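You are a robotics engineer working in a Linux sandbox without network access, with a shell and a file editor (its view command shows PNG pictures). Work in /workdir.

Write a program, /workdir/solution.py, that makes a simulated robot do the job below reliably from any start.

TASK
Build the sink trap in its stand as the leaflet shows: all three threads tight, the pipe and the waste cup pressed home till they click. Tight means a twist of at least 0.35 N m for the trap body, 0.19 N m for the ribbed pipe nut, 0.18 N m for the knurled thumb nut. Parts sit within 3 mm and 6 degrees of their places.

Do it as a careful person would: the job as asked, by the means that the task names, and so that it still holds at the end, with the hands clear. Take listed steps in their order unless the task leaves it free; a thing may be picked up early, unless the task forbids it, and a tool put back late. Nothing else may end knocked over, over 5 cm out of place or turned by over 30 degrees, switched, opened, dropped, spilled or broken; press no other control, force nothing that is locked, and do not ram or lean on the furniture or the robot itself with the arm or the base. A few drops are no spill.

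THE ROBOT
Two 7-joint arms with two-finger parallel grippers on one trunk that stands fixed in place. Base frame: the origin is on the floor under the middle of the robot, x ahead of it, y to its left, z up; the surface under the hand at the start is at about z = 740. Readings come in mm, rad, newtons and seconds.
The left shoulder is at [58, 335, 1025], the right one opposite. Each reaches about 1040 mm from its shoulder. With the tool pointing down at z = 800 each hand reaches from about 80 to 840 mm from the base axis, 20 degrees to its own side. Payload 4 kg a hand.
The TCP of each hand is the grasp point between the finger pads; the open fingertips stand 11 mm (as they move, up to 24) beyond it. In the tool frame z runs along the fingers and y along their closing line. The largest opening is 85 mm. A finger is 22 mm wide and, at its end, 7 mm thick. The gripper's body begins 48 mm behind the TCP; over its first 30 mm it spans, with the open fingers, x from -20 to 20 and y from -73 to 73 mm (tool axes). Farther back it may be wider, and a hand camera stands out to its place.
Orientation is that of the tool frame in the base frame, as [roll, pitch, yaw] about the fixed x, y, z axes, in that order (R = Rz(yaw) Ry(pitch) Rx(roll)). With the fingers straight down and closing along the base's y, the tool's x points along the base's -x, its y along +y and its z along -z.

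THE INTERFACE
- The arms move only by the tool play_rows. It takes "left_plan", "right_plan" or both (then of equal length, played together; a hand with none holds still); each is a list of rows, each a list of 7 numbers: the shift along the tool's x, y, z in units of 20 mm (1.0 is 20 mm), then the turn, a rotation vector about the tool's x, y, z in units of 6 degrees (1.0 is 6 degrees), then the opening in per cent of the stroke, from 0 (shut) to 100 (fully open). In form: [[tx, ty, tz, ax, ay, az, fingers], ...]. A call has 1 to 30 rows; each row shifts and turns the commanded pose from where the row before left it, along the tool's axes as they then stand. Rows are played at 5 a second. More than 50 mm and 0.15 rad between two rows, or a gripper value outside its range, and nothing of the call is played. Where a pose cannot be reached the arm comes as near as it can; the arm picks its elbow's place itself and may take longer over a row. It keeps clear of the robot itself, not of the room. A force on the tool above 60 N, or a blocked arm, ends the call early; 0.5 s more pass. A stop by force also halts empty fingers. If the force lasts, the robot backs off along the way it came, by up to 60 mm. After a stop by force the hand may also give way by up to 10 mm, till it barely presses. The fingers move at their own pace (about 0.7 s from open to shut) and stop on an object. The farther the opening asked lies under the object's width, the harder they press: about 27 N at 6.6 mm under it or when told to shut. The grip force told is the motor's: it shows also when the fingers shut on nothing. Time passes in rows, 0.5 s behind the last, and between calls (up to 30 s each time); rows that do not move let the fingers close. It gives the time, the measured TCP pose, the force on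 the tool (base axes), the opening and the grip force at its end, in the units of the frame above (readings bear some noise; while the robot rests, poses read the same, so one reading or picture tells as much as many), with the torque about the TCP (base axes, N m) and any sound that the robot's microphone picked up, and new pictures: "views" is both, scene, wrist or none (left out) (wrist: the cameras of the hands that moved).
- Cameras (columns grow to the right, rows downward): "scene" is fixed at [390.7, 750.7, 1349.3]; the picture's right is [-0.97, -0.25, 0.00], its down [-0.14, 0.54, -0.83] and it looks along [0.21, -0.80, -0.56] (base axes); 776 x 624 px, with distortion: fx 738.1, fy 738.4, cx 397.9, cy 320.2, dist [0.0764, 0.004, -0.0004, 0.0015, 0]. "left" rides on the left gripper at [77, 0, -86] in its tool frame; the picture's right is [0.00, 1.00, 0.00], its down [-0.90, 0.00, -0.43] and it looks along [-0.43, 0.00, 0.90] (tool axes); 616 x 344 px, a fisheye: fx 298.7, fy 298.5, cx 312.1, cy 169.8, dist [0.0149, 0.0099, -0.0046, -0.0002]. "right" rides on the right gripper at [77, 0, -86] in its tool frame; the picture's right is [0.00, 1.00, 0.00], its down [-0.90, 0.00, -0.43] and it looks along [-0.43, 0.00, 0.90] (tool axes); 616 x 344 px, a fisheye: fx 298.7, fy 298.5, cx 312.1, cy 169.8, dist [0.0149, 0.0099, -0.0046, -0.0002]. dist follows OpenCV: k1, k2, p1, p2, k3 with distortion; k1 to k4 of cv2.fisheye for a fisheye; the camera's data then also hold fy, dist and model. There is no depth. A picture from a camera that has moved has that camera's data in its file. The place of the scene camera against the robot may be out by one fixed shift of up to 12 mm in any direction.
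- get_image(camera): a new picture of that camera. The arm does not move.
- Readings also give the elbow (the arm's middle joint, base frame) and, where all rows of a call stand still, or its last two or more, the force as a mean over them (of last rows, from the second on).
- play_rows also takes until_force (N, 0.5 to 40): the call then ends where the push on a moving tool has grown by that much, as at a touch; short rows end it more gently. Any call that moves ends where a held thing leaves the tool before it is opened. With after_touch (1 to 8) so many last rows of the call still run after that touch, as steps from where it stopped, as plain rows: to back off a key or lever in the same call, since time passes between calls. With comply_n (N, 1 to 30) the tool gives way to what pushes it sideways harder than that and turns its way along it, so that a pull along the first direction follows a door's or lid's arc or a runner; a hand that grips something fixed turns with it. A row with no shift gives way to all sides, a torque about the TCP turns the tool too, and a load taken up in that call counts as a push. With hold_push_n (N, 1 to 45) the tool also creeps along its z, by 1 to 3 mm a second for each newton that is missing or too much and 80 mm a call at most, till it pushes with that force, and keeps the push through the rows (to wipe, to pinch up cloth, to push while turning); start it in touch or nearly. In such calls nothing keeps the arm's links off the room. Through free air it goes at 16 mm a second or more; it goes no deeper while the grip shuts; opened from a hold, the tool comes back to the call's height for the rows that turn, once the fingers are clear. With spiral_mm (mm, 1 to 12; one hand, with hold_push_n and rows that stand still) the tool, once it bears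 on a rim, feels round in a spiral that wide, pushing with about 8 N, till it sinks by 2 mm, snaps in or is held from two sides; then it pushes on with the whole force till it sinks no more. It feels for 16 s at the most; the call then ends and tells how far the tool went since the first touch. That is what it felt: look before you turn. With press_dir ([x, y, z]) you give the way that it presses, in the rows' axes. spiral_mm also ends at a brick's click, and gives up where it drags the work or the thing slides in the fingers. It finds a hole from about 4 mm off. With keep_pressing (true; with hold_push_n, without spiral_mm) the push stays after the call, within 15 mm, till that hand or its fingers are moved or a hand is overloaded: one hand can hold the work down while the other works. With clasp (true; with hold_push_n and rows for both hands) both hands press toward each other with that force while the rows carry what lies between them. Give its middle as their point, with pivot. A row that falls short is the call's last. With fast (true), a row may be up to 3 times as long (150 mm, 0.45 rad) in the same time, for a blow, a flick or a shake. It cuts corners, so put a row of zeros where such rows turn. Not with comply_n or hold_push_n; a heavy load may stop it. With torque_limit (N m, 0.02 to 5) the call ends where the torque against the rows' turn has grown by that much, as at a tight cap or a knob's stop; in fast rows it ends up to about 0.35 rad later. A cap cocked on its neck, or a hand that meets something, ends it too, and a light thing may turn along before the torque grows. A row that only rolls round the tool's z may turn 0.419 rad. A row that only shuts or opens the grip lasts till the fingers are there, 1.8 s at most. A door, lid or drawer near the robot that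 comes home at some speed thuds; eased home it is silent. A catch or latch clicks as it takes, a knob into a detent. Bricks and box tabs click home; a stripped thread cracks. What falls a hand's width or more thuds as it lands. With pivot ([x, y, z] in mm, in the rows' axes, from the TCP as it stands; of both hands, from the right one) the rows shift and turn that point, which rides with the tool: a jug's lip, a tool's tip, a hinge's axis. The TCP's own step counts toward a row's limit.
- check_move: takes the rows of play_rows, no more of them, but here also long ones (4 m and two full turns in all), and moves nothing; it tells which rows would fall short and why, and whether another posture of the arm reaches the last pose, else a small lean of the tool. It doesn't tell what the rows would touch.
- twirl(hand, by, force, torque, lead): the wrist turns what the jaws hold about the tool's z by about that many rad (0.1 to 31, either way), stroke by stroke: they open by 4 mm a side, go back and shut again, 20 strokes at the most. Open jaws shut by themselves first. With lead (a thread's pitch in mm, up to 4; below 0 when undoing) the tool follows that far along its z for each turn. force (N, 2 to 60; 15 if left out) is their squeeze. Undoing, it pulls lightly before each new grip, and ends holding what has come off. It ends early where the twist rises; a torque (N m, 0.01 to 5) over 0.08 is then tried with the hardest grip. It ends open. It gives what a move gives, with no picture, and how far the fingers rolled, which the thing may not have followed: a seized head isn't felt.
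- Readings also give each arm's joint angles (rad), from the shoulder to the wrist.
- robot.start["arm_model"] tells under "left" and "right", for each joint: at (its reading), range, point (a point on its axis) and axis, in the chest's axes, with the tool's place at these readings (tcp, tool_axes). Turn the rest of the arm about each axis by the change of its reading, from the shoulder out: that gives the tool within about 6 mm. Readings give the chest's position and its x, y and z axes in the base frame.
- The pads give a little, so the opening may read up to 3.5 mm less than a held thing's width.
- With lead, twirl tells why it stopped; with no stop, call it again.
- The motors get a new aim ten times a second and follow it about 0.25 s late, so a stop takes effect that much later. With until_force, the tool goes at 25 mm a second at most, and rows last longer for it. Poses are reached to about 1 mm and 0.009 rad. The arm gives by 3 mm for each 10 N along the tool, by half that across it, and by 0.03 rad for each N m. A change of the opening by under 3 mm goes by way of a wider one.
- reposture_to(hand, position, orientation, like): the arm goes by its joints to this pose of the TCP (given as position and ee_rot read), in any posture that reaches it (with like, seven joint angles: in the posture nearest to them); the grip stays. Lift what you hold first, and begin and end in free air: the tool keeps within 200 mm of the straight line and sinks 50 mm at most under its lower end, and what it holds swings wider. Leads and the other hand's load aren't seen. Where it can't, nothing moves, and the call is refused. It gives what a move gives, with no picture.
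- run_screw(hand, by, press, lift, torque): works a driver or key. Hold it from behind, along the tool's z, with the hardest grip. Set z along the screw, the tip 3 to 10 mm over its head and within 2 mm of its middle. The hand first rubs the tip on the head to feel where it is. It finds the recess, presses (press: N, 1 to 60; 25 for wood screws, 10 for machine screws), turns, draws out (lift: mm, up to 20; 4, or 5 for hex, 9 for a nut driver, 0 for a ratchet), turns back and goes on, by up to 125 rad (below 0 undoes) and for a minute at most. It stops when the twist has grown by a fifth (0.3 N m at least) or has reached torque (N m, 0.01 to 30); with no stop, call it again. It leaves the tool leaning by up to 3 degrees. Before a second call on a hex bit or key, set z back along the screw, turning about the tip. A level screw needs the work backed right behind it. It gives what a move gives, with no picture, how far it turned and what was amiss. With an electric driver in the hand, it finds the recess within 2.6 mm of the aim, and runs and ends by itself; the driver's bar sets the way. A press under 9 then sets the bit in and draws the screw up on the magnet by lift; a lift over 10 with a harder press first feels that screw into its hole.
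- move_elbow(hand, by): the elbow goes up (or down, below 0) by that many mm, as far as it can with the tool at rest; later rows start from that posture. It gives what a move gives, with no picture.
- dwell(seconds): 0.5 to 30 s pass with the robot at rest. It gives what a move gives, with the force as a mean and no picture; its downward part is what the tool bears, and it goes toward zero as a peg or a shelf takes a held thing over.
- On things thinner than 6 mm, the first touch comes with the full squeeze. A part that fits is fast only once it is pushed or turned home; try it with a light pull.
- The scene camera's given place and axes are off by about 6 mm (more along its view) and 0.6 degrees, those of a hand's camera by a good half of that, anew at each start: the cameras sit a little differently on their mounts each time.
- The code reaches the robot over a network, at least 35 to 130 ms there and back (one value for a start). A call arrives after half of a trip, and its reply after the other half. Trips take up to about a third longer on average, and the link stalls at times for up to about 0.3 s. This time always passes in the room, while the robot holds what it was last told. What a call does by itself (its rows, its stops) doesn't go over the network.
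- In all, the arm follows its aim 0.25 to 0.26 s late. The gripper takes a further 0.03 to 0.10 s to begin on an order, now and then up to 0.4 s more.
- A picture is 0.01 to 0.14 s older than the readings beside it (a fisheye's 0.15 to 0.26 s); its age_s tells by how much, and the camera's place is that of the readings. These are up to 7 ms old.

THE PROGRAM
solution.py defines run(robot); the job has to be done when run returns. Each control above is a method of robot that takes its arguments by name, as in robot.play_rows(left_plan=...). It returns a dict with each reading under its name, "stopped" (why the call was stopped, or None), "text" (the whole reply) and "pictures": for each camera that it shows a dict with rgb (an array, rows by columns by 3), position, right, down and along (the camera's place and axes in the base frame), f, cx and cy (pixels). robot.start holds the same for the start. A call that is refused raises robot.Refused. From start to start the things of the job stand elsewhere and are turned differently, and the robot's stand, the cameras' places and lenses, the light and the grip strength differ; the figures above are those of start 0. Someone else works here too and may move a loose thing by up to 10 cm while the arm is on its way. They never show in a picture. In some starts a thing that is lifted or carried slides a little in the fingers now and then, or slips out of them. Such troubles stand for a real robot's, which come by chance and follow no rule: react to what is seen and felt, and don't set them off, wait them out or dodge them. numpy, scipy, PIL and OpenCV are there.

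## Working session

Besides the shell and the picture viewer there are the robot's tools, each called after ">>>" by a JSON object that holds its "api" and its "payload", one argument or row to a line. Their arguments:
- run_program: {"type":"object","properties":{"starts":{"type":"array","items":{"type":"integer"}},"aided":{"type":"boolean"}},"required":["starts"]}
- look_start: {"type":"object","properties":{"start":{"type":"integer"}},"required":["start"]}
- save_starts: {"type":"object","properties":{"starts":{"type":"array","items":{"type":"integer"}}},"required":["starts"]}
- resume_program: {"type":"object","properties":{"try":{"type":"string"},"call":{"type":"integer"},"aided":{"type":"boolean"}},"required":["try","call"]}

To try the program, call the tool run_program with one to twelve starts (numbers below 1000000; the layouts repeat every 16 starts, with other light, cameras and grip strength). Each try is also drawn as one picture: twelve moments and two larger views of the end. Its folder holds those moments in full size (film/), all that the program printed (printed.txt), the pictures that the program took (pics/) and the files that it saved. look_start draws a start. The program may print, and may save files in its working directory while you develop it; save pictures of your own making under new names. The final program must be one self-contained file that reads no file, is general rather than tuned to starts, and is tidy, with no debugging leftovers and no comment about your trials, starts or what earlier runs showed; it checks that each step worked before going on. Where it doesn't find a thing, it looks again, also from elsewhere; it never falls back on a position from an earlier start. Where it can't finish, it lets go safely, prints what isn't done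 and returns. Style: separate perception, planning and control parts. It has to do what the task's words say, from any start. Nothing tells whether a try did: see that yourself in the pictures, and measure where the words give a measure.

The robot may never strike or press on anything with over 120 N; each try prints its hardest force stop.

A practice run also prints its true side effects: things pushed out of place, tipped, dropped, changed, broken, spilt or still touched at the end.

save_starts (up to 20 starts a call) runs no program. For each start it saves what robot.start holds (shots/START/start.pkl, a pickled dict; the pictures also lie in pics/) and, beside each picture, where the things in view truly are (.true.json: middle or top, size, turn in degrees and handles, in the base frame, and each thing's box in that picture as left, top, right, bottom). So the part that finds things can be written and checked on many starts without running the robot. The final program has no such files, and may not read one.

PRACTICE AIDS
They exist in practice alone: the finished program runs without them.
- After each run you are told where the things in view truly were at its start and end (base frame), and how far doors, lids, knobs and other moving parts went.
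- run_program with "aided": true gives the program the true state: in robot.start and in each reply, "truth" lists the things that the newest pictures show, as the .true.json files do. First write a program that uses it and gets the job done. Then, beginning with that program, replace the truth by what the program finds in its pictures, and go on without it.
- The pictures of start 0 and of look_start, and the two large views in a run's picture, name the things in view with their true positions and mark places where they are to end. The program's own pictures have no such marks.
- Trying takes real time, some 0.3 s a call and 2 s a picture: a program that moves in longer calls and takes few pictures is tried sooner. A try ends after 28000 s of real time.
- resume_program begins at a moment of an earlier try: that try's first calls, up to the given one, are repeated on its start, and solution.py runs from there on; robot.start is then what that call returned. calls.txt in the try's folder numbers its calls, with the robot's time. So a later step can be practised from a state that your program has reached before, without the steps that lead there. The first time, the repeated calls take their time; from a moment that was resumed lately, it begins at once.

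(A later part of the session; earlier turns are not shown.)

```bash
cd /workdir && cat src/e_view.py src/f_find.py
```

```text
# ---------------------------------------------------------------- perception: pictures

class Mount:
    """How a hand's camera really sits, against its given place: a shift and a turn in its own axes."""

    def __init__(self):
        self.set(np.zeros(6))

    def set(self, error):
        self.error, self.place = error, Place(error[:3], turn(error[3:]))


class View:
    """One picture of a hand's camera."""

    def __init__(self, picture, mount, tool, opening):
        self.rgb = np.asarray(picture["rgb"], np.uint8)
        axes = np.array([picture["right"], picture["down"], picture["along"]], float).T
        self.given = Place(np.array(picture["position"], float), Rotation.from_matrix(axes).as_matrix())
        self.focal = np.array([picture["f"], picture.get("fy", picture["f"])], float)
        self.centre = np.array([picture["cx"], picture["cy"]], float)
        self.dist = np.array(picture["dist"], float)
        self.mount, self.tool, self.opening = mount, tool, opening
        self.size = np.array(self.rgb.shape[1::-1])

    @property
    def camera(self):
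        return carried_by(self.given, self.mount.place)

    def bend(self, angle):
        k, square = self.dist, angle * angle
        return angle * (1 + square * (k[0] + square * (k[1] + square * (k[2] + square * k[3]))))

    def project(self, points):
        q = into_frame(self.camera, points)
        off = np.hypot(q[..., 0], q[..., 1]) + 1e-9
        bent = self.bend(np.minimum(np.arctan2(off, q[..., 2]), 1.45))
        return self.centre + self.focal * q[..., :2] * (bent / off)[..., None]

    def sample(self, image, pixels, smooth=True):
        """The image's values at these pixels, and zero outside it."""
        flat = np.asarray(pixels, np.float32).reshape(-1, 2)
        padded = np.pad(flat, ((0, -len(flat) % 512), (0, 0))).reshape(-1, 512, 2)
        values = cv2.remap(image, padded, None, cv2.INTER_CUBIC if smooth else cv2.INTER_NEAREST)
        return values.reshape(-1, *image.shape[2:])[:len(flat)].reshape(pixels.shape[:-1] + image.shape[2:])

    def on_plane(self, frame):
        """Where the line of sight of every second pixel meets the frame's x-y plane, in that frame."""
        flat = (np.indices(self.size).T[::2, ::2] + 0.5 - self.centre) / self.focal
        table = np.linspace(0, 1.45, 200)
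        angle = np.interp(np.linalg.norm(flat, axis=-1, keepdims=True), self.bend(table), table)
        camera = relative_to(frame, self.camera)
        rays = np.dstack([unit(flat) * np.sin(angle), np.cos(angle)]) @ camera.R.T
        return camera.p + rays * (camera.p[2] / np.maximum(-rays[..., 2:], 1e-3))

    def paint(self, hulls, frame):
        """The pixels covered by convex sets of points given in a frame."""
        mask = np.zeros(self.rgb.shape[:2], np.uint8)
        pixels = np.rint(self.project(from_frame(frame, np.vstack(hulls))) * 8).astype(np.int32)
        for corners in np.split(pixels, np.cumsum([len(hull) for hull in hulls])[:-1]):
            cv2.fillConvexPoly(mask, cv2.convexHull(corners), 1, shift=3)
        return mask

    def outline(self, part, place):
        """The pixels that a part covers."""
        mask = np.zeros(self.rgb.shape[:2], np.uint8)
        for piece in part.pieces:
            solid = self.paint(piece.hulls, place)
            if piece.bore:
                solid[self.paint(piece.bore[:1], place) & self.paint(piece.bore[1:], place) > 0] = 0
            mask |= solid
        return mask

    @cached_property
    def usable(self):
        """1 where neither the hand's own fingers nor the lens's dark corners are in the way."""
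        hidden = self.paint([block.skin(15) for block in finger_blocks(self.opening)], self.tool)
        rows, columns = np.indices(hidden.shape)
        hidden[np.hypot(columns - self.size[0] / 2, rows - self.size[1] / 2) > 0.53 * self.size[0]] = 1
        hidden[[0, -1]] = hidden[:, [0, -1]] = 1
        return 1 - cv2.dilate(hidden, np.ones((5, 5), np.uint8))

    @cached_property
    def tints(self):
        """How red, blue and bright each pixel is; the green board sets the white balance and the exposure."""
        light = np.log(cv2.GaussianBlur(self.rgb.astype(np.float32), (0, 0), 0.7) + 8)
        red, blue, bright = light[..., 0] - light[..., 1], light[..., 2] - light[..., 1], light[..., 1]
        board = (red < -0.24) & (blue < -0.04) & (blue > -0.42) & (bright > 4)
        if board.sum() < 1500:
            return red - 0.02, blue + 0.05, bright - np.median(bright) + 0.2
        return (red - np.clip(np.median(red[board]) + 0.39, -0.1, 0.1),
                blue - np.clip(np.median(blue[board]) + 0.17, -0.15, 0.1), bright - np.median(bright[board]))

    def likeness(self, colour):
        """How much each pixel looks like the colour, from -1 to 1; 0 where it does not tell."""
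        red, blue, bright = self.tints
        green, wood = -0.92 * red - 0.4 * blue, 0.55 * red - 0.83 * blue
        lit, tests = 1, {
            "green": [(green, 0.15, 0.3), (blue, 0.1, 0)],
            "blue": [(blue, 0.05, 0.3)],
            "red": [(red, 0.15, 0.5), (blue + 0.3 * red, -0.25, -0.05)],
            "brown": [(wood, 0.36, 0.52), (red, 0.1, 0.25)],
        }.get(colour)
        if colour == "black":
            groove = cv2.morphologyEx(bright, cv2.MORPH_BLACKHAT, np.ones((19, 19), np.uint8))
            tests = [(bright, -0.3, -0.6), (groove, 0.25, 0.65), (green, 0.42, 0.3)]
        elif tests is None:
            lit = np.clip((bright + 1.2) / 0.5, 0, 1)
            tests = [(green, 0.27, 0.13), (wood, 0.24, 0.12), (blue, 0.25, 0.15), (red, 0.4, 0.3)]
            tests += {"white": [(np.maximum(bright, -0.6), -1, 0.3)],
                      "grey": [(np.minimum(bright, 0.6), 1.2, 0.2)]}.get(colour, [])
        return (np.minimum.reduce([ramp(*test) for test in tests]) * lit * self.usable).astype(np.float32)


def ramp(values, low, high):
    """-1 at `low` and 1 at `high`."""
    return np.clip((values - low) / (high - low), 0, 1) * 2 - 1


# ---------------------------------------------------------------- perception: fitting a shape to edges

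STANDS_OUT_BY = {"white": (0, 0, 1), "black": (0, -1, 0), "red": (1, -1, 0), "blue": (0, -1, 1)}


@dataclass
class Edges:
    """Points on a model's edges, as a view shows them. Where `sided`, the normal points off the part."""
    points: np.ndarray
    pixels: np.ndarray
    normals: np.ndarray
    sided: np.ndarray
    weights: np.ndarray


def in_sight(view, points, things):
    """Which of the points the view shows, with none of these things before them."""
    keep = view.sample(view.usable, view.project(points), smooth=False) > 0
    steps = np.geomspace(0.8, 110, 45)[:, None]
    for thing, where in things:
        sight = points[keep, None] + steps * unit(view.camera.p - points[keep])[:, None]
        keep[keep] = thing.distance(where, sight).min(1, initial=1) > -0.2
    return keep


def visible_edges(view, part, place, others=(), spacing=2.5):
    found = [piece.edges(into_frame(place, view.camera.p), spacing) for piece in part.pieces]
    points, along, out = (np.vstack(column) @ place.R.T for column in zip(*found))
    keep = in_sight(view, points + place.p, [(part, place), *others])
    points = points[keep] + place.p
    pixels = view.project(points)
    along = (view.project(points + along[keep] / 10) - pixels) * 10
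    normals = unit(along)[:, ::-1] * [1, -1]
    outward = ((view.project(points + out[keep] / 10) - pixels) * normals).sum(1)
    return Edges(points, pixels, normals * np.where(outward < 0, -1, 1)[:, None], outward != 0,
                 np.minimum(np.linalg.norm(along, axis=1) / 3, 1))


def edge_peaks(view, edges, colour, reach):
    """Along each normal: the offsets (pixels) at which the picture has edges, and their strength, 0 to 1."""
    offsets = np.arange(-reach - 1.5, reach + 2, 0.5)
    line = edges.pixels[:, None] + offsets[:, None] * edges.normals[:, None]
    aside = edges.normals[:, None, ::-1] * [1.2, -1.2]
    shades = np.sqrt(sum(view.sample(view.rgb, line + k * aside).astype(float) for k in (-1, 0, 1)) / 3 + 25)
    change = shades[:, 2:] - shades[:, :-2]
    slope = np.linalg.norm(change, axis=-1)
    before, here, after = slope[:, :-2], slope[:, 1:-1], slope[:, 2:]
    shift = np.clip((after - before) / np.maximum(4 * here - 2 * before - 2 * after, 1e-6), -0.5, 0.5)
    strength = np.where((here > before) & (here >= after), here ** 2 / (here ** 2 + 0.5 ** 2), 0)
    wrong_way = edges.sided[:, None] & (change[:, 1:-1] @ STANDS_OUT_BY.get(colour, (0, 0, 0)) > 0)
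    return offsets[2:-2] + shift / 2, strength * np.where(wrong_way, 0.25, 1) * edges.weights[:, None]


def edge_rates(view, edges, about, axes):
    """How far each edge point moves along its normal for a shift (mm) and a turn (degrees) about a point."""
    pull = np.stack([((view.project(edges.points + d) - edges.pixels) * edges.normals).sum(1) / 0.05
                     for d in np.eye(3) * 0.05], 1)
    return np.hstack([pull @ axes, np.radians(np.cross(edges.points - about, pull)) @ axes])


def agreement(offsets, strength, expected, width):
    return strength * np.exp(-0.5 * ((offsets - expected[..., None]) / width) ** 2)


def best_guess(offsets, strength, rates, spread, count=2500):
    """The one of many trial moves that puts most of the model's edges on edges of the picture."""
    reach, some = offsets.shape[1] / 4, slice(None, None, 1 + len(rates) // 400)
    table, rates = ndimage.maximum_filter1d(strength[some], 3, axis=1), rates[some]
    table = np.pad(ndimage.gaussian_filter1d(table, 1.5, axis=1), ((0, 0), (1, 1))).astype(np.float32)
    chance, best = np.random.default_rng(0), np.zeros(len(spread))
    for scale in (1.0, 0.4):
        trials = np.vstack([best, best + chance.normal(size=(count, len(spread))) * spread * scale])
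        cells = np.clip((trials @ rates.T + reach) * 2 + 1, 0, table.shape[1] - 1).astype(int)
        best = trials[table[np.arange(len(table)), cells].sum(1).argmax()]
    return best


@dataclass
class Fit:
    place: Place
    edges: float
    length: float


def fit_edges(views, part, place, spread, others=(), axes=np.eye(3), mount=None, search=True, pivot=None):
    """Moves a part's model till its edges lie on those in the pictures.

    `spread` tells how far off the given place may be: mm along, then degrees about, the three `axes`
    through its middle or the `pivot`.
    With `mount`, the error of that camera mount is fitted too. Blur may swell or shrink the outline a little.
    """
    spread = np.array([*spread, *([3, 3, 3, 0.4, 0.4, 0.4] if mount else []), 0.6], float)
    moved, step = np.concatenate([np.zeros(6), mount.error if mount else [], [0]]), np.zeros(len(spread))
    for reach, widths in [(16 if search else 6, (2.0, 1.5)), (6, (1.5, 1.2, 1.0)), (3, (0.9, 0.8, 0.7))]:
        about, found = part.middle(place) if pivot is None else pivot, []
        for view in views:
            edges = visible_edges(view, part, place, others)
            if len(edges.points):
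                rates = [edge_rates(view, edges, about, axes), edges.sided]
                if mount:
                    rates.insert(1, -edge_rates(view, edges, view.camera.p, view.camera.R))
                found.append((*edge_peaks(view, edges, part.colour, reach), np.column_stack(rates), edges.weights))
        if not found:
            return Fit(place, 0.0, 0)
        offsets, strength, rates, length = (np.concatenate(column) for column in zip(*found))
        step = best_guess(offsets, strength, rates, spread) if reach > 6 else np.append(step[:-1] * 0, step[-1])
        for width in np.repeat(widths, 2):
            weights = agreement(offsets, strength, rates @ step, width)
            total = weights.sum(1)
            aim = (weights * offsets).sum(1) / (total + 1e-9)
            weighted = rates.T * np.minimum(total, 1) * 0.3
            step = np.linalg.solve(weighted @ rates + np.diag(spread ** -2), weighted @ aim - moved / spread ** 2)
        place = place.turned(turn(axes @ step[3:6]), about).moved(axes @ step[:3])
        moved[:-1] += step[:-1]
        if mount:
            mount.set(moved[6:-1])
    return Fit(place, agreement(offsets, strength, rates @ step, 0.8).max(1).sum() / length.sum(), length.sum())


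# ---------------------------------------------------------------- perception: finding things on the table

def table_grid(low, high, step, z):
    xs, ys = (np.arange(a, b, step) for a, b in zip(low, high))
    return np.stack(np.broadcast_arrays(xs[:, None], ys, z), -1).astype(float)


def seen_as(views, colour, points):
    """From -1 to 1: whether the views show that colour at these points."""
    votes = sum(view.sample(view.likeness(colour), view.project(points), False) for view in views)
    return np.clip(votes, -1, 1)


def find_room(views):
    """Places the board and the leaflet, and takes the cameras' mounts roughly from the board's edges."""
    grid = table_grid((250, -750), (1050, 750), 2.5, Room.BOARD_Z)
    size = tuple(int(n) for n in Room.BOARD[::-1] * 2 / 2.5)
    cover = cv2.boxFilter(seen_as(views, "green", grid), -1, size, borderType=cv2.BORDER_CONSTANT)
    if cover.max() < 0.3:
        raise Trouble("the drying board is not in sight")
    rough = Place(np.array([*grid[np.unravel_index(cover.argmax(), cover.shape)][:2], Room.TABLE_Z]))
    fits = [fit_edges([view for view in views if view.mount is mount], DRYING_BOARD, rough,
                      (3, 3, 0.5, 0.05, 0.05, 0.1), mount=mount) for mount in {view.mount for view in views}]
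    middle = np.mean([fit.place.p for fit in fits], 0)
    return Room(middle[:2], find_leaflet(views, middle))


def refit_room(views, room):
    board = Place(np.array([*room.middle, Room.TABLE_Z]))
    return replace(room, middle=fit_edges(views, DRYING_BOARD, board, (2, 2, 0.5, 0.05, 0.05, 0.1)).place.p[:2])


def fit_mount(views, room, seal, place, others):
    """Fits a camera's mount to its pictures of a seal. Returns the seal's place, or None if they do not agree."""
    mount, near = views[0].mount, neighbours(seal, place, others)
    before, place = mount.error, room.rest(seal, np.eye(3), place.p)
    for _ in range(2):
        place = fit_edges(views, seal, place, (3, 3, 0.3, 0.3, 0.3, 0.01), near, mount=mount).place
    scores = [fit_edges([view], seal, place, [0.1] * 6, near, search=False).edges for view in views]
    trace("  mount", before, mount.error, place.p, np.array(scores))  #dev
    if sorted(scores)[1] > 0.45:
        return place
    mount.set(before)
    return None


def find_leaflet(views, board):
    """The leaflet's sheet: pale just inside its lower edges, and not so just outside."""
    across, up = np.linspace(-200, 200, 21), np.linspace(10, 70, 7)
    inside = [(6, y, 0) for y in across] + [(x, y, 0) for x in up for y in (-206, 206)]
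    outside = [(-4, y, 7) for y in across] + [(x, y, 0) for x in up for y in (-216, 216)]
    places = [Place(board + (x, y, 0), turn(UP * yaw) @ turn([0, -60, 0]))
              for x in range(170, 205, 5) for y in range(-200, 201, 5) for yaw in range(-6, 7, 2)]
    pale = seen_as(views, "pale", np.array([from_frame(place, inside + outside) for place in places]))
    return places[np.argmax(pale @ np.repeat([1, -1], len(inside)))]


class Evidence:
    """What some views say about where each colour is, leaving out all that is known to be something else."""

    def __init__(self, views, room, known=()):
        self.views, self.room, self.open, self.made = views, room, [], {}
        for view in views:
            sheet = np.abs(view.on_plane(room.leaflet)[..., :2] - room.LEAFLET.middle[:2])
            bare = room.on_table(view.on_plane(Place(UP * room.TABLE_Z)), 8)
            bare &= ~(sheet < room.LEAFLET.half[:2] + 6).all(-1)
            bare = cv2.resize(bare.astype(np.uint8), tuple(view.size), interpolation=cv2.INTER_NEAREST)
            for part, place in known:
                bare &= view.outline(part, place) == 0
            self.open.append(bare)

    def maps(self, colour):
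        if colour not in self.made:
            self.made[colour] = [np.minimum(view.likeness(colour), bare) for view, bare in zip(self.views, self.open)]
        return self.made[colour]

    def heat(self, colour, grid):
        """How well the views agree that something of this colour is just over the ground."""
        ground, layers = self.room.ground(grid), []
        for rise in (3, 12, 24):
            points = np.dstack([grid[..., :2], ground + rise])
            seen = np.array([view.sample(image, view.project(points))
                             for view, image in zip(self.views, self.maps(colour))])
            layers.append(np.where(seen < 0, 2 * seen, seen).sum(0) / (np.abs(seen).sum(0) + 1))
        return cv2.GaussianBlur(np.max(layers, 0), (0, 0), 0.6)

    def match(self, part, turns, spot, radius):
        """For each way the part may be turned: the best place near the spot and the area (mm2) that it explains."""
        shifts = table_grid((-radius,) * 2, (radius + 1,) * 2, 2.0, 0).reshape(-1, 3)
        shifts = shifts[np.linalg.norm(shifts, axis=1) <= radius]
        maps, results = self.maps(part.colour), []
        for R in turns:
            place, total = self.room.rest(part, R, spot), np.zeros(len(shifts))
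            for view, image in zip(self.views, maps):
                middle = part.middle(place)
                pixel = view.project(middle)
                if (pixel < -20).any() or (pixel > view.size + 20).any():
                    continue
                mask = view.outline(part, place)
                x, y, w, h = cv2.boundingRect(mask)
                moves = view.project(middle + shifts) - pixel
                pad = int(np.abs(moves).max()) + 2
                if w and h:
                    window = cv2.warpAffine(image, np.float32([[1, 0, pad - x], [0, 1, pad - y]]),
                                            (w + 2 * pad, h + 2 * pad))
                    sums = cv2.matchTemplate(window, mask[y:y + h, x:x + w].astype(np.float32), cv2.TM_CCORR)
                    total += view.sample(sums, moves + pad) * pixel_size(view, middle) ** 2
            results.append((total.max(), self.room.rest(part, R, spot + shifts[total.argmax()])))
        return sorted(results, key=lambda result: -result[0])

    def cover(self, part, place):
        """The area that the part explains there, and what share of its outline that is."""
        area = whole = 0.0
        for view, image, bare in zip(self.views, self.maps(part.colour), self.open):
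            mask = view.outline(part, place) > 0
            area += image[mask].sum() * pixel_size(view, place.p) ** 2
            whole += (view.usable * bare)[mask].sum() * pixel_size(view, place.p) ** 2
        return area, area / max(whole, 200)


def pixel_size(view, point):
    return np.linalg.norm(point - view.camera.p) / view.focal[0]


def resting_turns(part):
    """The ways in which a part can lie on the table."""
    if part is STAND:
        return [turn(UP * yaw) for yaw in range(0, 180, 12)]
    if part.is_seal:
        return [np.eye(3)]
    rolls = [turn(UP * roll) for roll in (range(0, 360, 30) if part is BODY else [0])]
    turns = [turn([0, tilt, 0]) @ roll for tilt in (0, 180) for roll in rolls]
    tilt = LYING.get(part, 90)
    sides = [turn(UP * roll) for roll in ((75, 180, 285) if part is BODY else [0])]
    return turns + [turn(UP * yaw) @ turn([0, tilt, 0]) @ side for yaw in range(0, 360, 24) for side in sides]


@dataclass
class Sighting:
    place: Place
    area: float
    share: float
    edges: float

    @property
    def sure(self):
        return self.edges > 0.52 and self.share > 0.15 or self.edges > 0.44 and self.share > 0.45

    @property
    def worth(self):
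        return max(self.area, 0) ** 0.25 * self.edges


def settle(evidence, part, place, others=()):
    """Fits a part closely from a rough place. If it stands and fits poorly, it may be level or lean off a step."""
    views, room, tilt = evidence.views, evidence.room, 2 if part is STAND else 7
    spread = (2.5, 2.5, 2.5, tilt, tilt, 0.1 if part.round else 8)
    fit = fit_edges(views, part, place, spread, others)
    if 0.3 < fit.edges < 0.62 and abs(fit.place.axis[2]) > 0.85:
        guesses = room.levelled(part, fit.place), room.leaning(part, fit.place)
        fit = better(fit, [fit_edges(views, part, guess, np.multiply(spread, (1, 1, 0.6, 0.4, 0.4, 1)), others)
                           for guess in guesses if guess], by=0)
    if part is PIPE and band_darkness(views, part.flipped(fit.place)) > band_darkness(views, fit.place):
        fit = fit_edges(views, part, part.flipped(fit.place), spread, others)
    return Sighting(fit.place, *evidence.cover(part, fit.place), fit.edges)


def band_darkness(views, place):
    """How much darker the pipe is where its black band should be than to both sides of that."""
    (radius, low), (_, high) = PIPE.pieces[0].band
    out, total = heading(np.arange(0, 360, 10)), 0.0
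    points = from_frame(place, out[:, None] * radius + UP * np.linspace(low - 5, high + 5, 17)[:, None])
    for view in views:
        pixels = view.project(points[(unit(view.camera.p - points[:, 8]) * (out @ place.R.T)).sum(1) > 0.35])
        if len(pixels):
            light = view.sample(view.tints[2], pixels)[view.sample(view.usable, pixels, False).all(1)]
            total += (np.minimum(light[:, :4].max(1), light[:, -4:].max(1)) - light[:, 4:-4].min(1)).sum()
    return total


def best_sighting(evidence, part, matches):
    """The best of the closely fitted matches: an upright one, and two more that differ in how the part lies."""
    tried = [next(place for _, place in matches if place.tilt < 1)]
    for area, place in matches:
        if len(tried) < 3 and area > 0.5 * matches[0][0] and all(
                angle_between(place.axis, other.axis) > 40 for other in tried):
            tried.append(place)
    return max((settle(evidence, part, place) for place in tried), key=lambda sighting: sighting.worth)


def find_alike(evidence, parts, colour, grid):
    """Finds parts of one colour within a grid on the table; those not seen are left out."""
    heat, blobs = evidence.heat(colour, grid) * evidence.room.on_table(grid, 15), []
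    while len(blobs) < len(parts) + 3 and heat.max() > (0.25 if colour == "pale" else 0.0):
        spot = grid[np.unravel_index(heat.argmax(), heat.shape)]
        matches = {part: evidence.match(part, resting_turns(part), spot, int(part.span)) for part in parts}
        likeliest = max(parts, key=lambda part: matches[part][0][0])
        area, place = matches[likeliest][0]
        blobs.append({part: best_sighting(evidence, part, rough) for part, rough in matches.items()
                      if rough[0][0] > max(0.5 * area, 50)})
        skin = (from_frame(place, likeliest.skin) - grid[0, 0])[:, 1::-1] / (grid[1, 0, 0] - grid[0, 0, 0])
        taken = cv2.fillConvexPoly(np.zeros(heat.shape, np.uint8), cv2.convexHull(np.int32(skin)), 1)
        heat[(cv2.dilate(taken, np.ones((7, 7))) > 0) | (np.linalg.norm(grid - spot, axis=-1) < 12)] = -1
    worth = np.array([[blob[part].worth if part in blob else 0 for blob in blobs] for part in parts])
    return {parts[i]: blobs[k][parts[i]]
            for i, k in zip(*linear_sum_assignment(worth, maximize=True)) if worth[i, k] > 0}


def find_parts(views, room, parts, known=()):
    """Finds these parts anywhere on the table, the large ones first so that they explain their pixels."""
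    grid, found = table_grid(room.middle + room.TABLE[0], room.middle + room.TABLE[1], 4.0, 0), {}
    for colour in ("pale", "brown", "blue", "red", "black"):
        alike = [part for part in parts if colour == ("pale" if part.colour in ("white", "grey") else part.colour)]
        if alike:
            evidence = Evidence(views, room, [*known, *found.items()])
            seen = find_alike(evidence, alike, colour, grid)
            for part in alike: trace("  found", part.name, seen.get(part))  #dev
            found.update({part: sighting.place for part, sighting in seen.items() if sighting.sure})
    return found


def find_again(views, room, part, place, others):
    """The part's exact place if it is still about there, else None. One that stands flat is set on the ground."""
    evidence, near = Evidence(views, room, others), neighbours(part, place, others)
    guesses = [place]
    if part in (PIPE_NUT, THUMB_NUT) and abs(place.axis[2]) > 0.85:
        guesses.append(part.flipped(place))
    seen = max((settle(evidence, part, guess, near) for guess in guesses), key=lambda sighting: sighting.edges)
    trace("  again", part.name, seen)  #dev
    if min(seen.edges, fit_edges(views[-1:], part, seen.place, [0.3] * 6, near, search=False).edges) < 0.4:
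        return None
    flat = room.levelled(part, seen.place)
    if angle_between(flat.axis, seen.place.axis) < 4 and np.linalg.norm(flat.p - seen.place.p) < 3:
        fit = fit_edges(views, part, flat, (2, 2, 0.2, 0.2, 0.2, 0.1 if part.round else 2), near, search=False)
        if fit.edges > seen.edges - 0.04:
            return fit.place
    return seen.place


def neighbours(part, place, others):
    return [(other, where) for other, where in others
            if np.linalg.norm(other.middle(where) - part.middle(place)) < other.span + part.span + 30]


def find_upright(view, part, place, others, within=3):
    """The exact place of a part that stands upright at a known height, or None if it is not about there."""
    fit = fit_edges([view], part, place, (within, within, 0.3, 0.3, 0.3, 0.1 if part.round else 5), others)
    trace("  upright", part.name, fit.place.p - place.p, "yaw %.1f edges %.2f/%.0f" % (wrap(fit.place.yaw - place.yaw), fit.edges, fit.length))  #dev
    return fit.place if fit.edges > 0.36 else None


def better(fit, rivals, by):
    """The fit, unless a rival is clearly better."""
    rival = max(rivals, key=lambda other: other.edges)
    return rival if rival.edges > fit.edges + by else fit


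def shows_ring(view, seal, place, others):
    """From -1 to 1: whether the seal's colour is there, where it would be in sight."""
    middle = seal.pieces[0].profile.mean(0)
    points = from_frame(place, heading(np.arange(0, 360, 6)) * middle[0] + UP * middle[1])
    pixels = view.project(points[in_sight(view, points, others)])
    return view.sample(view.likeness(seal.colour), pixels).mean() if len(pixels) > 5 else 0.0


def find_seal(view, seal, seat, rim, others):
    """Where a seal lies that was let go over a tube: on its seat, or caught on the rim by one side; else None."""
    rise = min((rim - seat.p[2]) / 2, 0.28 * seal.radius)
    tilt = np.degrees(np.arcsin(rise / seal.radius))
    guesses = [Place(seat.p + heading(low) * 2 + UP * (rim - rise - seat.p[2]), turn(heading(low + 90) * tilt))
               for low in np.arange(0, 360, 60)]
    seated, *caught = (fit_edges([view], seal, guess, (1.5, 1.5, 1.5, 3, 3, 0.1), others) for guess in [seat, *guesses])
    fit = better(seated, caught, by=0.04)
    trace("  seal", seal.name, "seated %.2f" % seated.edges, seated.place.p - seat.p, "t%.1f" % seated.place.tilt, "best %.2f" % fit.edges, fit.place.p - seat.p, "t%.1f" % fit.place.tilt, "colour %.2f" % shows_ring(view, seal, fit.place, others))  #dev
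    return fit.place if fit.edges > 0.5 and shows_ring(view, seal, fit.place, others) > 0 else None


def find_in_hand(view, part, hold):
    """Where a held part really is in the tool's frame, or None if it is not seen there."""
    def fit_from(guess):
        spread = (1.0, 0.4, 0.6, 4, 2, 0.1) if part.is_seal else (0.45, 0.4, 1.5, 0.7, 3, 0.1 if part.round else 3)
        return fit_edges([view], part, carried_by(view.tool, guess), spread, axes=view.tool.R,
                         pivot=from_frame(view.tool, pads))

    pads = UP * (finger_reach(view.opening) - (2 if part.is_seal else 8))
    fit = fit_from(hold)
    first = fit.edges  #dev
    if fit.edges < 0.62:
        fit = better(fit, [fit_from(guess) for guess in slid(hold, pads)], by=0.1)
    trace("  in hand", part.name, relative_to(view.tool, fit.place).p - hold.p, np.degrees(Rotation.from_matrix(relative_to(view.tool, fit.place).R @ hold.R.T).as_rotvec()), "edges %.2f -> %.2f" % (first, fit.edges))  #dev
    return relative_to(view.tool, fit.place) if fit.edges > 0.36 else None


def slid(hold, pads):
    """Ways in which a part may have tipped about the pads, or moved along or across them."""
    return [*(hold.turned(turn([0, tip, 0]), pads).moved(UP * drop)
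              for drop in (0, -5, 5) for tip in (0, -8, 8, -18, 18)),
            *(hold.moved([x, 0, 0]) for x in (-6, -3, 3, 6))]
```

```bash
cd /workdir && cat src/g_plan.py
```

```text
# ---------------------------------------------------------------- planning: what is known

@dataclass(frozen=True)
class Grip:
    """Where a part is gripped: how high over its foot, how far behind the fingertips, how wide and off its axis."""
    height: float
    depth: float
    width: float
    aside: float = 0.0

    @property
    def openings(self):
        """How far the fingers open for it, the roomier first. A wall is pinched with one finger inside the part."""
        if self.aside:
            return (self.width + 26,) if self.width > 10 else (self.width + 6,)
        return min(85, self.width + 17), self.width + 9


@dataclass(frozen=True)
class Thread:
    """Turns from first touch to the end, the last degrees over which it stiffens, and twists: asked and aimed at."""
    turns: float
    pitch: float
    ramp: float
    tight: float
    limit: float

    @property
    def travel(self):
        return self.turns * self.pitch


@dataclass(frozen=True)
class Seal:
    """How far a seal drops past its tube's rim, and the degrees by which its free side dips as it is laid.

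    Should it catch: how far under the rim the fingertips centre it, and their opening to push it down.
    """
    drop: float
    dip: float
    centred_at: float
    tamping: float


GRIPS = {STAND: Grip(36, 10, 15.5, 34), BOWL: Grip(48, 10, 58), BOWL_SEAL: Grip(2, 3.8, 6.4, 25.7),
         BODY: Grip(63, 5, 38), PIPE: Grip(60, 12, 30), PIPE_SEAL: Grip(3, 4.8, 6.8, 16.1), PIPE_NUT: Grip(10, 6, 48),
         CUP: Grip(34.5, 7.5, 56), GASKET: Grip(2.2, 4, 8.4, 24.4), FLANGE: Grip(13, 4, 58),
         THUMB_NUT: Grip(24.5, 7.5, 27.5)}
BARREL = Grip(42, 8, 56)
THREADS = {BODY: Thread(3, 2.0, 16, 0.35, 0.6), PIPE_NUT: Thread(3, 2.4, 33, 0.19, 0.42),
           THUMB_NUT: Thread(6, 1.0, 39, 0.18, 0.28)}
SEALS = {BOWL_SEAL: Seal(12, 8, 12, 50), PIPE_SEAL: Seal(54.5, 8, 14, 33), GASKET: Seal(3, 5, 5, 47)}
FIRST_TWIST, LAST_TWIST = 45, 320
SEATED_WITHIN = {BOWL: 6, BODY: 2.2, PIPE_NUT: 9, FLANGE: 2.5, THUMB_NUT: 5}
SNAPS = (PIPE, CUP)
SEATS = {STAND: 0, BOWL: 20, BOWL_SEAL: 70, BODY: 74, PIPE: 118.5, PIPE_SEAL: 142, PIPE_NUT: 133, CUP: 180,
         GASKET: 220, FLANGE: 213, THUMB_NUT: 216}
GOES_ON = {BOWL: STAND, BOWL_SEAL: BOWL, BODY: BOWL, PIPE: BODY, PIPE_SEAL: PIPE, PIPE_NUT: PIPE, CUP: PIPE,
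           GASKET: CUP, FLANGE: CUP, THUMB_NUT: FLANGE}


class Arm:
    """One arm: where its hand is, how far it is open and what it carries.

    At `home` the fingers point down; at `level` they point ahead, with the wrist bent up.
    """

    def __init__(self, name, side):
        self.name, self.side, self.mount = name, side, Mount()
        self.shoulder = np.array([58.0, 335.0 * side, 1025.0])
        self.home = Pose(np.array([390.0, 385.0 * side, 1020.0]), 175.0 * side)
        self.level = Pose(np.array([660.0, 350.0 * side, 1100.0]), 170.0 * side, (81.0, -14.0 * side))
        self.pose, self.opening, self.asked = self.home, 85.0, 85.0
        self.part = self.hold = None

    def outward(self, point):
        return heading(bearing(point - self.shoulder))

    def twist(self, pose):
        """How far the wrist is wound; 180 is the middle of its range."""
        return self.side * (pose.yaw - bearing(pose.p - self.shoulder))

    def stretch(self, pose):
        return np.linalg.norm(pose.backed(309.5).p - self.shoulder)

    def reaches(self, pose, spare=0):
        from_other_shoulder = np.linalg.norm(pose.backed(309.5).p - self.shoulder * (1, -1, 1))
        return (262 + spare <= self.stretch(pose) <= 724 - spare and 30 <= self.twist(pose) <= 325
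                and from_other_shoulder > 190)

    def pose_at(self, point, R):
        return Pose.of(point, R, bearing(point - self.shoulder) + 180 * self.side)

    def above(self, point, twist=180):
        return Pose(np.array(point, float), bearing(point - self.shoulder) + twist * self.side)

    def drawn_in(self, pose):
        """The pose, brought towards the shoulder till it is in reach."""
        while self.stretch(pose) > 722 and np.linalg.norm((pose.p - self.shoulder)[:2]) > 300:
            pose = pose.moved(-3 * self.outward(pose.p))
        return pose


@cache
def hand_points(opening):
    wrist = [heading(np.arange(0, 360, 30)) * 48 - UP * z for z in range(170, 370, 30)]
    return np.vstack([*(block.skin(8) for block in finger_blocks(opening)[::4]),
                      *(block.skin(18) for block in finger_blocks(opening) + HAND_BLOCKS), *wrist])


class World:
    """The room, the parts as last seen, those already built up, and the arms."""

    def __init__(self):
        self.left, self.right = self.arms = Arm("left", 1), Arm("right", -1)
        self.room, self.places, self.built = None, {}, []
        self.site, self.failed_grasps = None, []

    def others(self, *parts):
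        return [(part, place) for part, place in self.places.items() if part not in parts]

    def surroundings(self):
        """The room, with the stand's plate as a thing to lie on once it is set up."""
        return replace(self.room, stand=self.places[STAND]) if self.built else self.room

    def other(self, arm):
        return self.left if arm is self.right else self.right

    def shift_tower(self, part, place):
        """Takes in a new sighting of a built part: all that is built goes with it."""
        shift = (place.p - self.places[part].p) * (1, 1, 0)
        self.places.update({other: self.places[other].moved(shift) for other in self.built})
        self.places[part] = replace(self.places[part], R=turn(UP * place.yaw))

    def add(self, part, place):
        self.places[part] = place
        self.built.append(part)

    def seat(self, part):
        """Where the part belongs, over the one that it goes on."""
        below = self.places[GOES_ON[part]]
        return Place(np.array([*below.at(GOES_ON[part].height)[:2], self.places[STAND].p[2] + SEATS[part]]))

    def turning_left(self, part):
        """How far a threaded part should still turn, by its height over its seat."""
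        return (self.places[part].p[2] - self.seat(part).p[2]) / THREADS[part].pitch * 360

    def rim(self, seal):
        """The height of the rim that a seal has to pass."""
        return self.seat(seal).p[2] + SEALS[seal].drop

    def top(self):
        return max(part.highest(self.places[part]) for part in self.built)

    def clearance(self, arm, pose, opening, ignore=(), now=False, ground=True):
        """The least distance from the hand in that pose to the room and the parts.

        With `now`, what it carries and the other hand count too.
        """
        if self.room is None:
            return 100.0
        points = hand_points(round(opening))
        if now and arm.part:
            points = np.vstack([points, from_frame(arm.hold, arm.part.skin)])
        points = from_frame(pose, points)
        gaps = [self.room.distance(points).min(), self.headroom(points) if ground else 100]
        low, high = points.min(0), points.max(0)
        for part, place in self.others(*ignore):
            middle, reach = part.middle(place), part.span + 40
            if (middle > low - reach).all() and (middle < high + reach).all():
                gaps.append(part.distance(place, points[((points - middle) ** 2).sum(1) < reach ** 2]).min(initial=40))
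        if now:
            other = self.other(arm)
            local = into_frame(other.pose, points)
            close = local[(np.abs(local - (0, 0, -170)) < (140, 140, 240)).all(1)]
            gaps += [block.distance(close).min(initial=40) for block in finger_blocks(other.opening) + HAND_BLOCKS]
        return min(gaps)

    def headroom(self, points):
        return (points[:, 2] - self.room.ground(points)).min()


def cheapest(options, penalty, accept=None):
    """The best of (cost, option) pairs. The dearer penalty is only worked out as needed; None rules one out."""
    queue = [(cost, k, False, option) for k, (cost, option) in enumerate(options)]
    heapq.heapify(queue)
    while queue:
        cost, k, priced, option = heapq.heappop(queue)
        if priced and (accept is None or accept(option)):
            return option
        extra = None if priced else penalty(option)
        if extra is not None:
            heapq.heappush(queue, (cost + extra, k, True, option))
    return None


def crowding(gap, least=2.0):
    """The penalty for passing this close to something."""
    return None if gap < least else 3 * max(0.0, 14 - gap)


def awkwardness(arm, pose):
    lean = np.array([*pose.lean, 0])
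    in_line = abs(lean @ arm.outward(pose.p)) if np.linalg.norm(lean) > 32 else 0
    return (0.3 * np.linalg.norm(lean) + 0.3 * in_line + abs(arm.twist(pose) - 180) / 25
            + max(0, arm.stretch(pose) - 640) / 12)


def detour(arm, pose):
    """The cost of getting there from where the hand is; the first part of the way counts most."""
    return np.sqrt(effort(arm.pose, pose.at_height(arm.pose.p[2]))) / 3


# ---------------------------------------------------------------- planning: paths

def route(world, arm, goal):
    """Poses that lead to the goal clear of everything: straight if possible, else up, over or round."""
    start, opening = arm.pose, max(arm.opening, arm.asked)

    def gap(pose):
        return world.clearance(arm, pose, opening, now=True)

    def lifted(pose, z):
        return arm.drawn_in(pose.at_height(max(z, pose.p[2])))

    ends = [(start.p, gap(start)), (goal.p, gap(goal))]

    def shortfall(stops):
        worst = 0.0
        for a, b in zip([start, *stops], stops):
            for share in np.linspace(0, 1, int(effort(a, b) / 22) + 2)[1:]:
                pose = a.towards(b, share)
                wanted = min(22, *(own - 2 + 0.2 * np.linalg.norm(pose.p - end) for end, own in ends))
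                worst = max(worst, wanted - gap(pose), arm.stretch(pose) - 730, 255 - arm.stretch(pose))
                if worst > 15:
                    return None
        return 60 * worst

    ways = [[goal]]
    for z in (860, 900, 950, 1000, 1050, 1100):
        up, over = lifted(start, z), lifted(goal, z)
        ways += [[up, goal], [over, goal], [up, over, goal]]
        for x, y in ((340, 150), (430, 250), (560, 280), (680, 150)):
            aside = lifted(replace(start.towards(goal, 0.5), p=np.array([x, y * arm.side, z], float)), z)
            ways += [[aside, goal], [up, aside, over, goal]]
    ways = [[b for a, b in zip([start, *way], way) if effort(a, b) > 1 or b is goal] for way in ways]
    way = cheapest([(sum(effort(a, b) + 40 for a, b in zip([start, *way], way)), way) for way in ways], shortfall)
    if way is None:
        raise Trouble(f"no clear path for the {arm.name} hand")
    return way


def effort(a, b):
    """The length of a move, a degree counting as much as six millimetres."""
    return max(np.linalg.norm(b.p - a.p), 6 * (abs(b.yaw - a.yaw) + np.linalg.norm(np.subtract(b.lean, a.lean))))


# ---------------------------------------------------------------- planning: grasps and places to set down

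@dataclass(frozen=True)
class Grasp:
    """`slant` is the angle between the fingers and the part's axis; `opening` is that before the grip."""
    arm: Arm
    part: Part
    pose: Pose
    hold: Place
    slant: float
    opening: float
    width: float


def closing_lines(place):
    if 50 < place.tilt < 130:
        level = unit(np.cross(place.axis, UP))
        return [side * turn(place.axis * roll) @ level for side in (1, -1) for roll in signed(0, 10, 20)]
    lines = heading(np.arange(0, 360, 15))
    return unit(lines - np.outer(lines @ place.axis, place.axis))


@cache
def gripped_band(part, grip):
    """The points of a part's axis, near the grip, at which it is as wide as the grip."""
    axis = UP * (grip.height + np.arange(-12, 12.1, 0.5))[:, None]
    return axis[np.abs(part.distance(Place(UP * 0), axis + (0, grip.aside + grip.width / 2, 0))) < 1.6]


def pad_cover(part, grip, hold):
    """What share of the gripped band lies on the pads."""
    across, _, along = from_frame(hold, gripped_band(part, grip)).T
    return 1.0 if part.is_seal else np.mean((np.abs(across) < 9.5) & (along < finger_reach(grip.width) - 1))


def grasps(arm, part, place, slants):
    """All grasps of the part that the arm reaches, each with a first cost."""
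    grip = BARREL if part is BODY and place.tilt > 50 else GRIPS[part]
    floor, openings = part.lowest(place), grip.openings
    shorts = (0, 1.7, 2.4) if part.is_seal else (0, 2.5) if place.tilt < 50 else (0, 2.5, 5)
    for line, slant in itertools.product(closing_lines(place), slants):
        along = turn(line * slant) @ -place.axis
        across = np.cross(line, along)
        tips = place.at(grip.height) + line * grip.aside + along * grip.depth
        plain = arm.pose_at(tips - along * finger_reach(grip.width), np.array([across, line, along]).T)
        if angle_between(along, -UP) > 56 or not all(
                arm.reaches(pose) for pose in (plain, plain.backed(50), arm.drawn_in(plain.backed(110)))):
            continue
        low = abs(across[2]) > 0.25 and tips[2] - 11 * abs(across[2]) < floor + 2
        for short, shift in itertools.product(shorts, (0, 3, 6, 9) if low else (0,)):
            pose = plain.backed(short).moved(across * np.sign(across[2]) * shift)
            hold = relative_to(pose, place)
            cover = pad_cover(part, grip, hold)
            cost = awkwardness(arm, plain) + detour(arm, plain) + 3 * short + shift + 30 * (1 - cover)
            for opening in openings if cover > 0.45 else ():
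                yield cost + (6 if opening < openings[0] else 0), Grasp(arm, part, pose, hold, abs(slant), opening, grip.width)


def grasp_penalty(world, grasp):
    arm, part, pose = grasp.arm, grasp.part, grasp.pose
    tips = min(world.headroom(from_frame(pose, hand_points(round(w)))) for w in (grasp.width, grasp.opening))
    if tips < (-0.4 if part.is_seal else 1.2):
        return None
    own = part.distance(world.places[part], from_frame(pose, hand_points(round(grasp.opening)))).min()
    gap = min(world.clearance(arm, pose.backed(back), grasp.opening, [part], ground=False) for back in (0, 25, 55))
    if own < 1.5 or crowding(gap) is None:
        return None
    return crowding(gap) + 40 * sum(effort(pose, failed) < 130 for failed in world.failed_grasps)


def signed(*angles):
    return sorted({sign * angle for angle in angles for sign in (1, -1)})


def placing_turns(hold, tilt, yaws):
    """Orientations of the hand in which the held part stands at that tilt."""
    now = FINGERS_DOWN @ hold.axis
    wanted = min((turn([0, sign * tilt, 0]) @ UP for sign in (1, -1)), key=lambda axis: -axis @ now)
    return [turn(UP * yaw) @ swing(now, wanted) @ FINGERS_DOWN for yaw in yaws]


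def pose_for(arm, hold, R, foot):
    return arm.pose_at(foot - R @ hold.p, R)


def plan_building(world, arm, part, hold):
    """The pose in which the arm holds the part on its seat."""
    def penalty(pose):
        rise = world.top() + 30 - world.seat(part).p[2]
        if not (arm.reaches(pose) and arm.reaches(pose.moved(UP * rise))):
            return None
        return crowding(min(world.clearance(arm, pose.moved(UP * up), GRIPS[part].openings[0], world.built)
                            for up in (8, rise)))

    poses = [pose_for(arm, hold, R, world.seat(part).p) for R in placing_turns(hold, 0, range(0, 360, 15))]
    return cheapest([(abs(arm.twist(pose) - 180) / 10 + detour(arm, pose), pose) for pose in poses], penalty)


def laying_pose(world, arm, seal):
    """Near the hand's pose: the held seal on the trap's axis, its free side dipped, the fingertips just over the rim."""
    now = carried_by(arm.pose, arm.hold)
    inward = UP * finger_reach(arm.opening) + (0, 8.5 * np.sign(arm.hold.p[1]), 0)
    free_side = heading(bearing(seal.middle(now) - from_frame(arm.pose, inward)))
    R = swing(now.axis, UP + free_side * np.tan(np.radians(SEALS[seal].dip))) @ arm.pose.R
    pose = Pose.of(world.seat(seal).p - R @ seal.middle(arm.hold), R, arm.pose.yaw)
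    return pose.moved(UP * (world.rim(seal) + 0.3 - from_frame(pose, inward)[2]))


def plan_direct_grasp(world, part, accept):
    """A grasp with which the part can go straight onto the trap."""
    place = world.places[part]
    if place.tilt > 50:
        return None
    options = [(cost + 2 * grasp.slant, grasp)
               for arm in world.arms for cost, grasp in grasps(arm, part, place, signed(0, 3, 6, 9, 13, 18))]
    return cheapest(options, lambda grasp: grasp_penalty(world, grasp),
                    lambda grasp: plan_building(world, grasp.arm, part, grasp.hold) and accept(grasp.arm, grasp.pose))


def plan_moving_grasp(world, part, accept):
    """A grasp with which the part can be set down better: upright, or from upside down at least lying."""
    place = world.places[part]
    slants = signed(0, 3, 6, 10, 15, 20, 26, 32, 38, 45, 52, 70, 80, 90, 100, 110, 128, 135, 142)
    options = []
    for arm in world.arms:
        for cost, grasp in grasps(arm, part, place, slants):
            if grasp.slant < 55:
                options.append((cost + 0.7 * grasp.slant, grasp))
            elif place.tilt > 50:
                options.append((cost + 200, grasp))

    def can_set_down(grasp):
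        return accept(grasp.arm, grasp.pose) and plan_setting_down(world, grasp.arm, part, grasp.hold, accept)

    return cheapest(options, lambda grasp: grasp_penalty(world, grasp), can_set_down)


def free_spots(world, arm, part):
    """Flat spots with room around them, within easy reach and out of the way of the building."""
    room, spots = world.room, table_grid((310, -380), (680, 400), 20.0, 800).reshape(-1, 3)
    around = room.ground(spots[:, None] + heading(np.arange(0, 360, 20)) * (part.span + 8))
    good = (np.ptp(around, axis=1) == 0) & (around[:, 0] == room.ground(spots)) & room.on_table(spots, 80)
    good &= ~in_the_way(world.site, spots, part.span + 25)
    good &= np.abs(np.linalg.norm((spots - arm.shoulder)[:, :2], axis=1) - 500) < 170
    gaps = np.min([np.linalg.norm((spots - other.middle(place))[:, :2], axis=1) - other.span
                   for other, place in world.others(part)], 0) - part.span
    now = arm.pose.p if arm.part else world.places[part].p
    costs = np.linalg.norm((spots - now)[:, :2], axis=1) / 40 + np.maximum(70 - gaps, 0) / 2
    return sorted(zip(costs[good & (gaps > 20)], spots[good & (gaps > 20)]), key=lambda pair: pair[0])[:12]


def landing_tilt(part, hold, drop):
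    """The tilt at which a held part is down, but for that drop, before the fingers are.

    That is upright, lying or about to fall flat.
    """
    lying = LYING.get(part, 90)
    for tilt in (0,) if angle_between(hold.axis, -UP) < 62 else (lying, lying + 12, lying + 24):
        R, = placing_turns(hold, tilt, [0])
        if (hand_points(round(GRIPS[part].width)) @ R[2]).min() + drop > (from_frame(hold, part.skin) @ R[2]).min() + 1:
            return tilt
    return None


def plan_setting_down(world, arm, part, hold, accept, drop=0):
    """The pose in which the held part is down on a free spot, but for that drop; the stand goes to the site."""
    drop += 5 * part.is_seal
    tilt = landing_tilt(part, hold, drop)
    if tilt is None:
        return None
    if part is STAND:
        now = bearing(placing_turns(hold, 0, [0])[0] @ hold.R[:, 0])
        spots, yaws = [(0, world.site.p)], (90 - now, 270 - now)
    else:
        spots, yaws = free_spots(world, arm, part), range(0, 360, 30)
    options = []
    for (cost, spot), R in itertools.product(spots, placing_turns(hold, tilt, yaws)):
        place = world.room.rest(part, R @ hold.R, spot)
        pose = pose_for(arm, hold, R, place.p + UP * drop)
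        if arm.reaches(pose) and arm.reaches(pose.moved(UP * 50)):
            in_line = abs(place.axis @ arm.outward(spot))
            options.append((cost + awkwardness(arm, pose) + detour(arm, pose) + 15 * in_line, pose))

    def penalty(pose):
        if world.headroom(from_frame(pose, hand_points(round(GRIPS[part].width)))) < 0.5:
            return None
        opening = GRIPS[part].openings[0]
        return crowding(min(world.clearance(arm, pose.backed(back), opening, [part], ground=False) for back in (0, 50)))

    return cheapest(options, penalty, lambda pose: accept(arm, pose))


def centred(hold, planned, part):
    """A part's place in the hand once the fingers have pushed it to their middle."""
    height = GRIPS[part].height
    return Place(hold.p + (0, (planned.at(height) - hold.at(height))[1], 0), planned.R)


# ---------------------------------------------------------------- planning: where to look from

def viewing_pose(world, arm, target, twist, height, ahead=0, aside=0):
    """A free pose over the target, which then lies so far towards the camera and to its side."""
    pose = arm.above(target + UP * height, twist)
    pose = arm.drawn_in(pose.moved(-pose.R @ [ahead, aside, 0]))
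    while world.clearance(arm, pose, 85, now=True) < 14 and pose.p[2] < 1090:
        pose = arm.drawn_in(pose.moved(UP * 15))
    return pose


def calibration_poses(world, arm, target):
    return [viewing_pose(world, arm, target, *spec) for spec in
            [(290, 110, 0, 30), (235, 60, 50, -30), (180, 30), (180, 55, 55), (125, 110, -10, -30), (70, 45)]]


def searching_poses(world, arm, target):
    twist = np.clip(arm.twist(arm.pose), 90, 270)
    return [viewing_pose(world, arm, target, twist + more, 150, -25) for more in (-45, 45)]


def inspecting_pose(world, arm):
    top = np.array([*world.places[world.built[-1]].p[:2], world.top()])
    return viewing_pose(world, arm, top, np.clip(arm.twist(arm.pose), 110, 250), 48, 35)


def closing_along(arm, point, line):
    """The hand upright at the point, turned no more than it takes to close along that bearing."""
    poses = [Pose(np.array(point, float), line + 90 + 180 * k) for k in range(-4, 4)]
    return min((pose for pose in poses if 45 <= arm.twist(pose) <= 310), key=lambda pose: abs(pose.yaw - arm.pose.yaw))


def outlet_pose(world, arm):
    """Over the trap, with the camera on the outlet's side as far as the wrist allows."""
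    body = world.places[BODY]
    twist = np.clip(arm.twist(arm.pose_at(body.p, turn(UP * (body.yaw + 180)) @ FINGERS_DOWN)), 50, 310)
    return viewing_pose(world, arm, np.array([*body.p[:2], world.top()]), twist, 48, 10)


# ---------------------------------------------------------------- planning: the site

def in_the_way(site, points, radius):
    """Whether things there would hinder the work at the site or the hand that holds it from the side."""
    back, aside, _ = np.moveaxis(into_frame(site, points), -1, 0)
    return (np.hypot(back, aside) < 100 + radius) | (np.hypot(back - np.clip(back, 0, 330), aside) < 68 + radius)


def plan_site(world):
    """Where to build: level, in reach of both hands and with few parts to clear away.

    The site's x axis points to the side from which the left hand holds the trap. Returns it and those parts.
    """
    room, stand, options = world.room, world.places[STAND], []
    tried = [room.rest(STAND, turn(UP * 90), spot) for spot in table_grid((380, -120), (610, 121), 15.0, 0).reshape(-1, 3)]
    for place in tried + ([stand] if stand.tilt < 1 else []):
        under = room.ground(from_frame(place, table_grid((-80, -70), (81, 71), 5.0, 0)))
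        if under.max() > place.p[2] + 1 or under[7:-7, 5:-5].min() < place.p[2] - 1 or under.max() == room.RIB_Z:
            continue
        if not all(arm.reaches(arm.above(place.at(320))) for arm in world.arms):
            continue
        gaps = {part: STAND.distance(place, from_frame(where, part.skin)).min() for part, where in world.others(STAND)}
        if any(gaps[part] < 25 for part in gaps if part.is_seal):
            continue
        for side in (95, 105, 115, 125):
            site = Place(place.p, turn(UP * side))
            if all(world.left.reaches(holding_pose(site, part).backed(back), 10)
                   for part in (BOWL, CUP) for back in (0, 80)):
                blocking = [part for part, where in world.others(STAND) if not part.is_seal and (
                    gaps[part] < 18 or part not in (BOWL, BODY) and in_the_way(site, part.middle(where), part.span))]
                cost = 100 * len(blocking) + np.hypot(place.p[0] - 530, place.p[1]) / 2 + abs(side - 110) / 2
                options.append((cost + (0 if place is stand else 70), site, blocking))
    if not options:
        raise Trouble("there is no room to build")
    return min(options, key=lambda option: option[0])[1:]


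def holding_pose(site, part):
    """The left hand lying on its side, camera on top, round the bowl's collar or the cup's."""
    pitch, height, short = (82, 62, 6) if part is BOWL else (88, 206, 8)
    return Pose(site.at(height), site.yaw, tuple(-site.R[:2, 0] * pitch)).backed(short)
```

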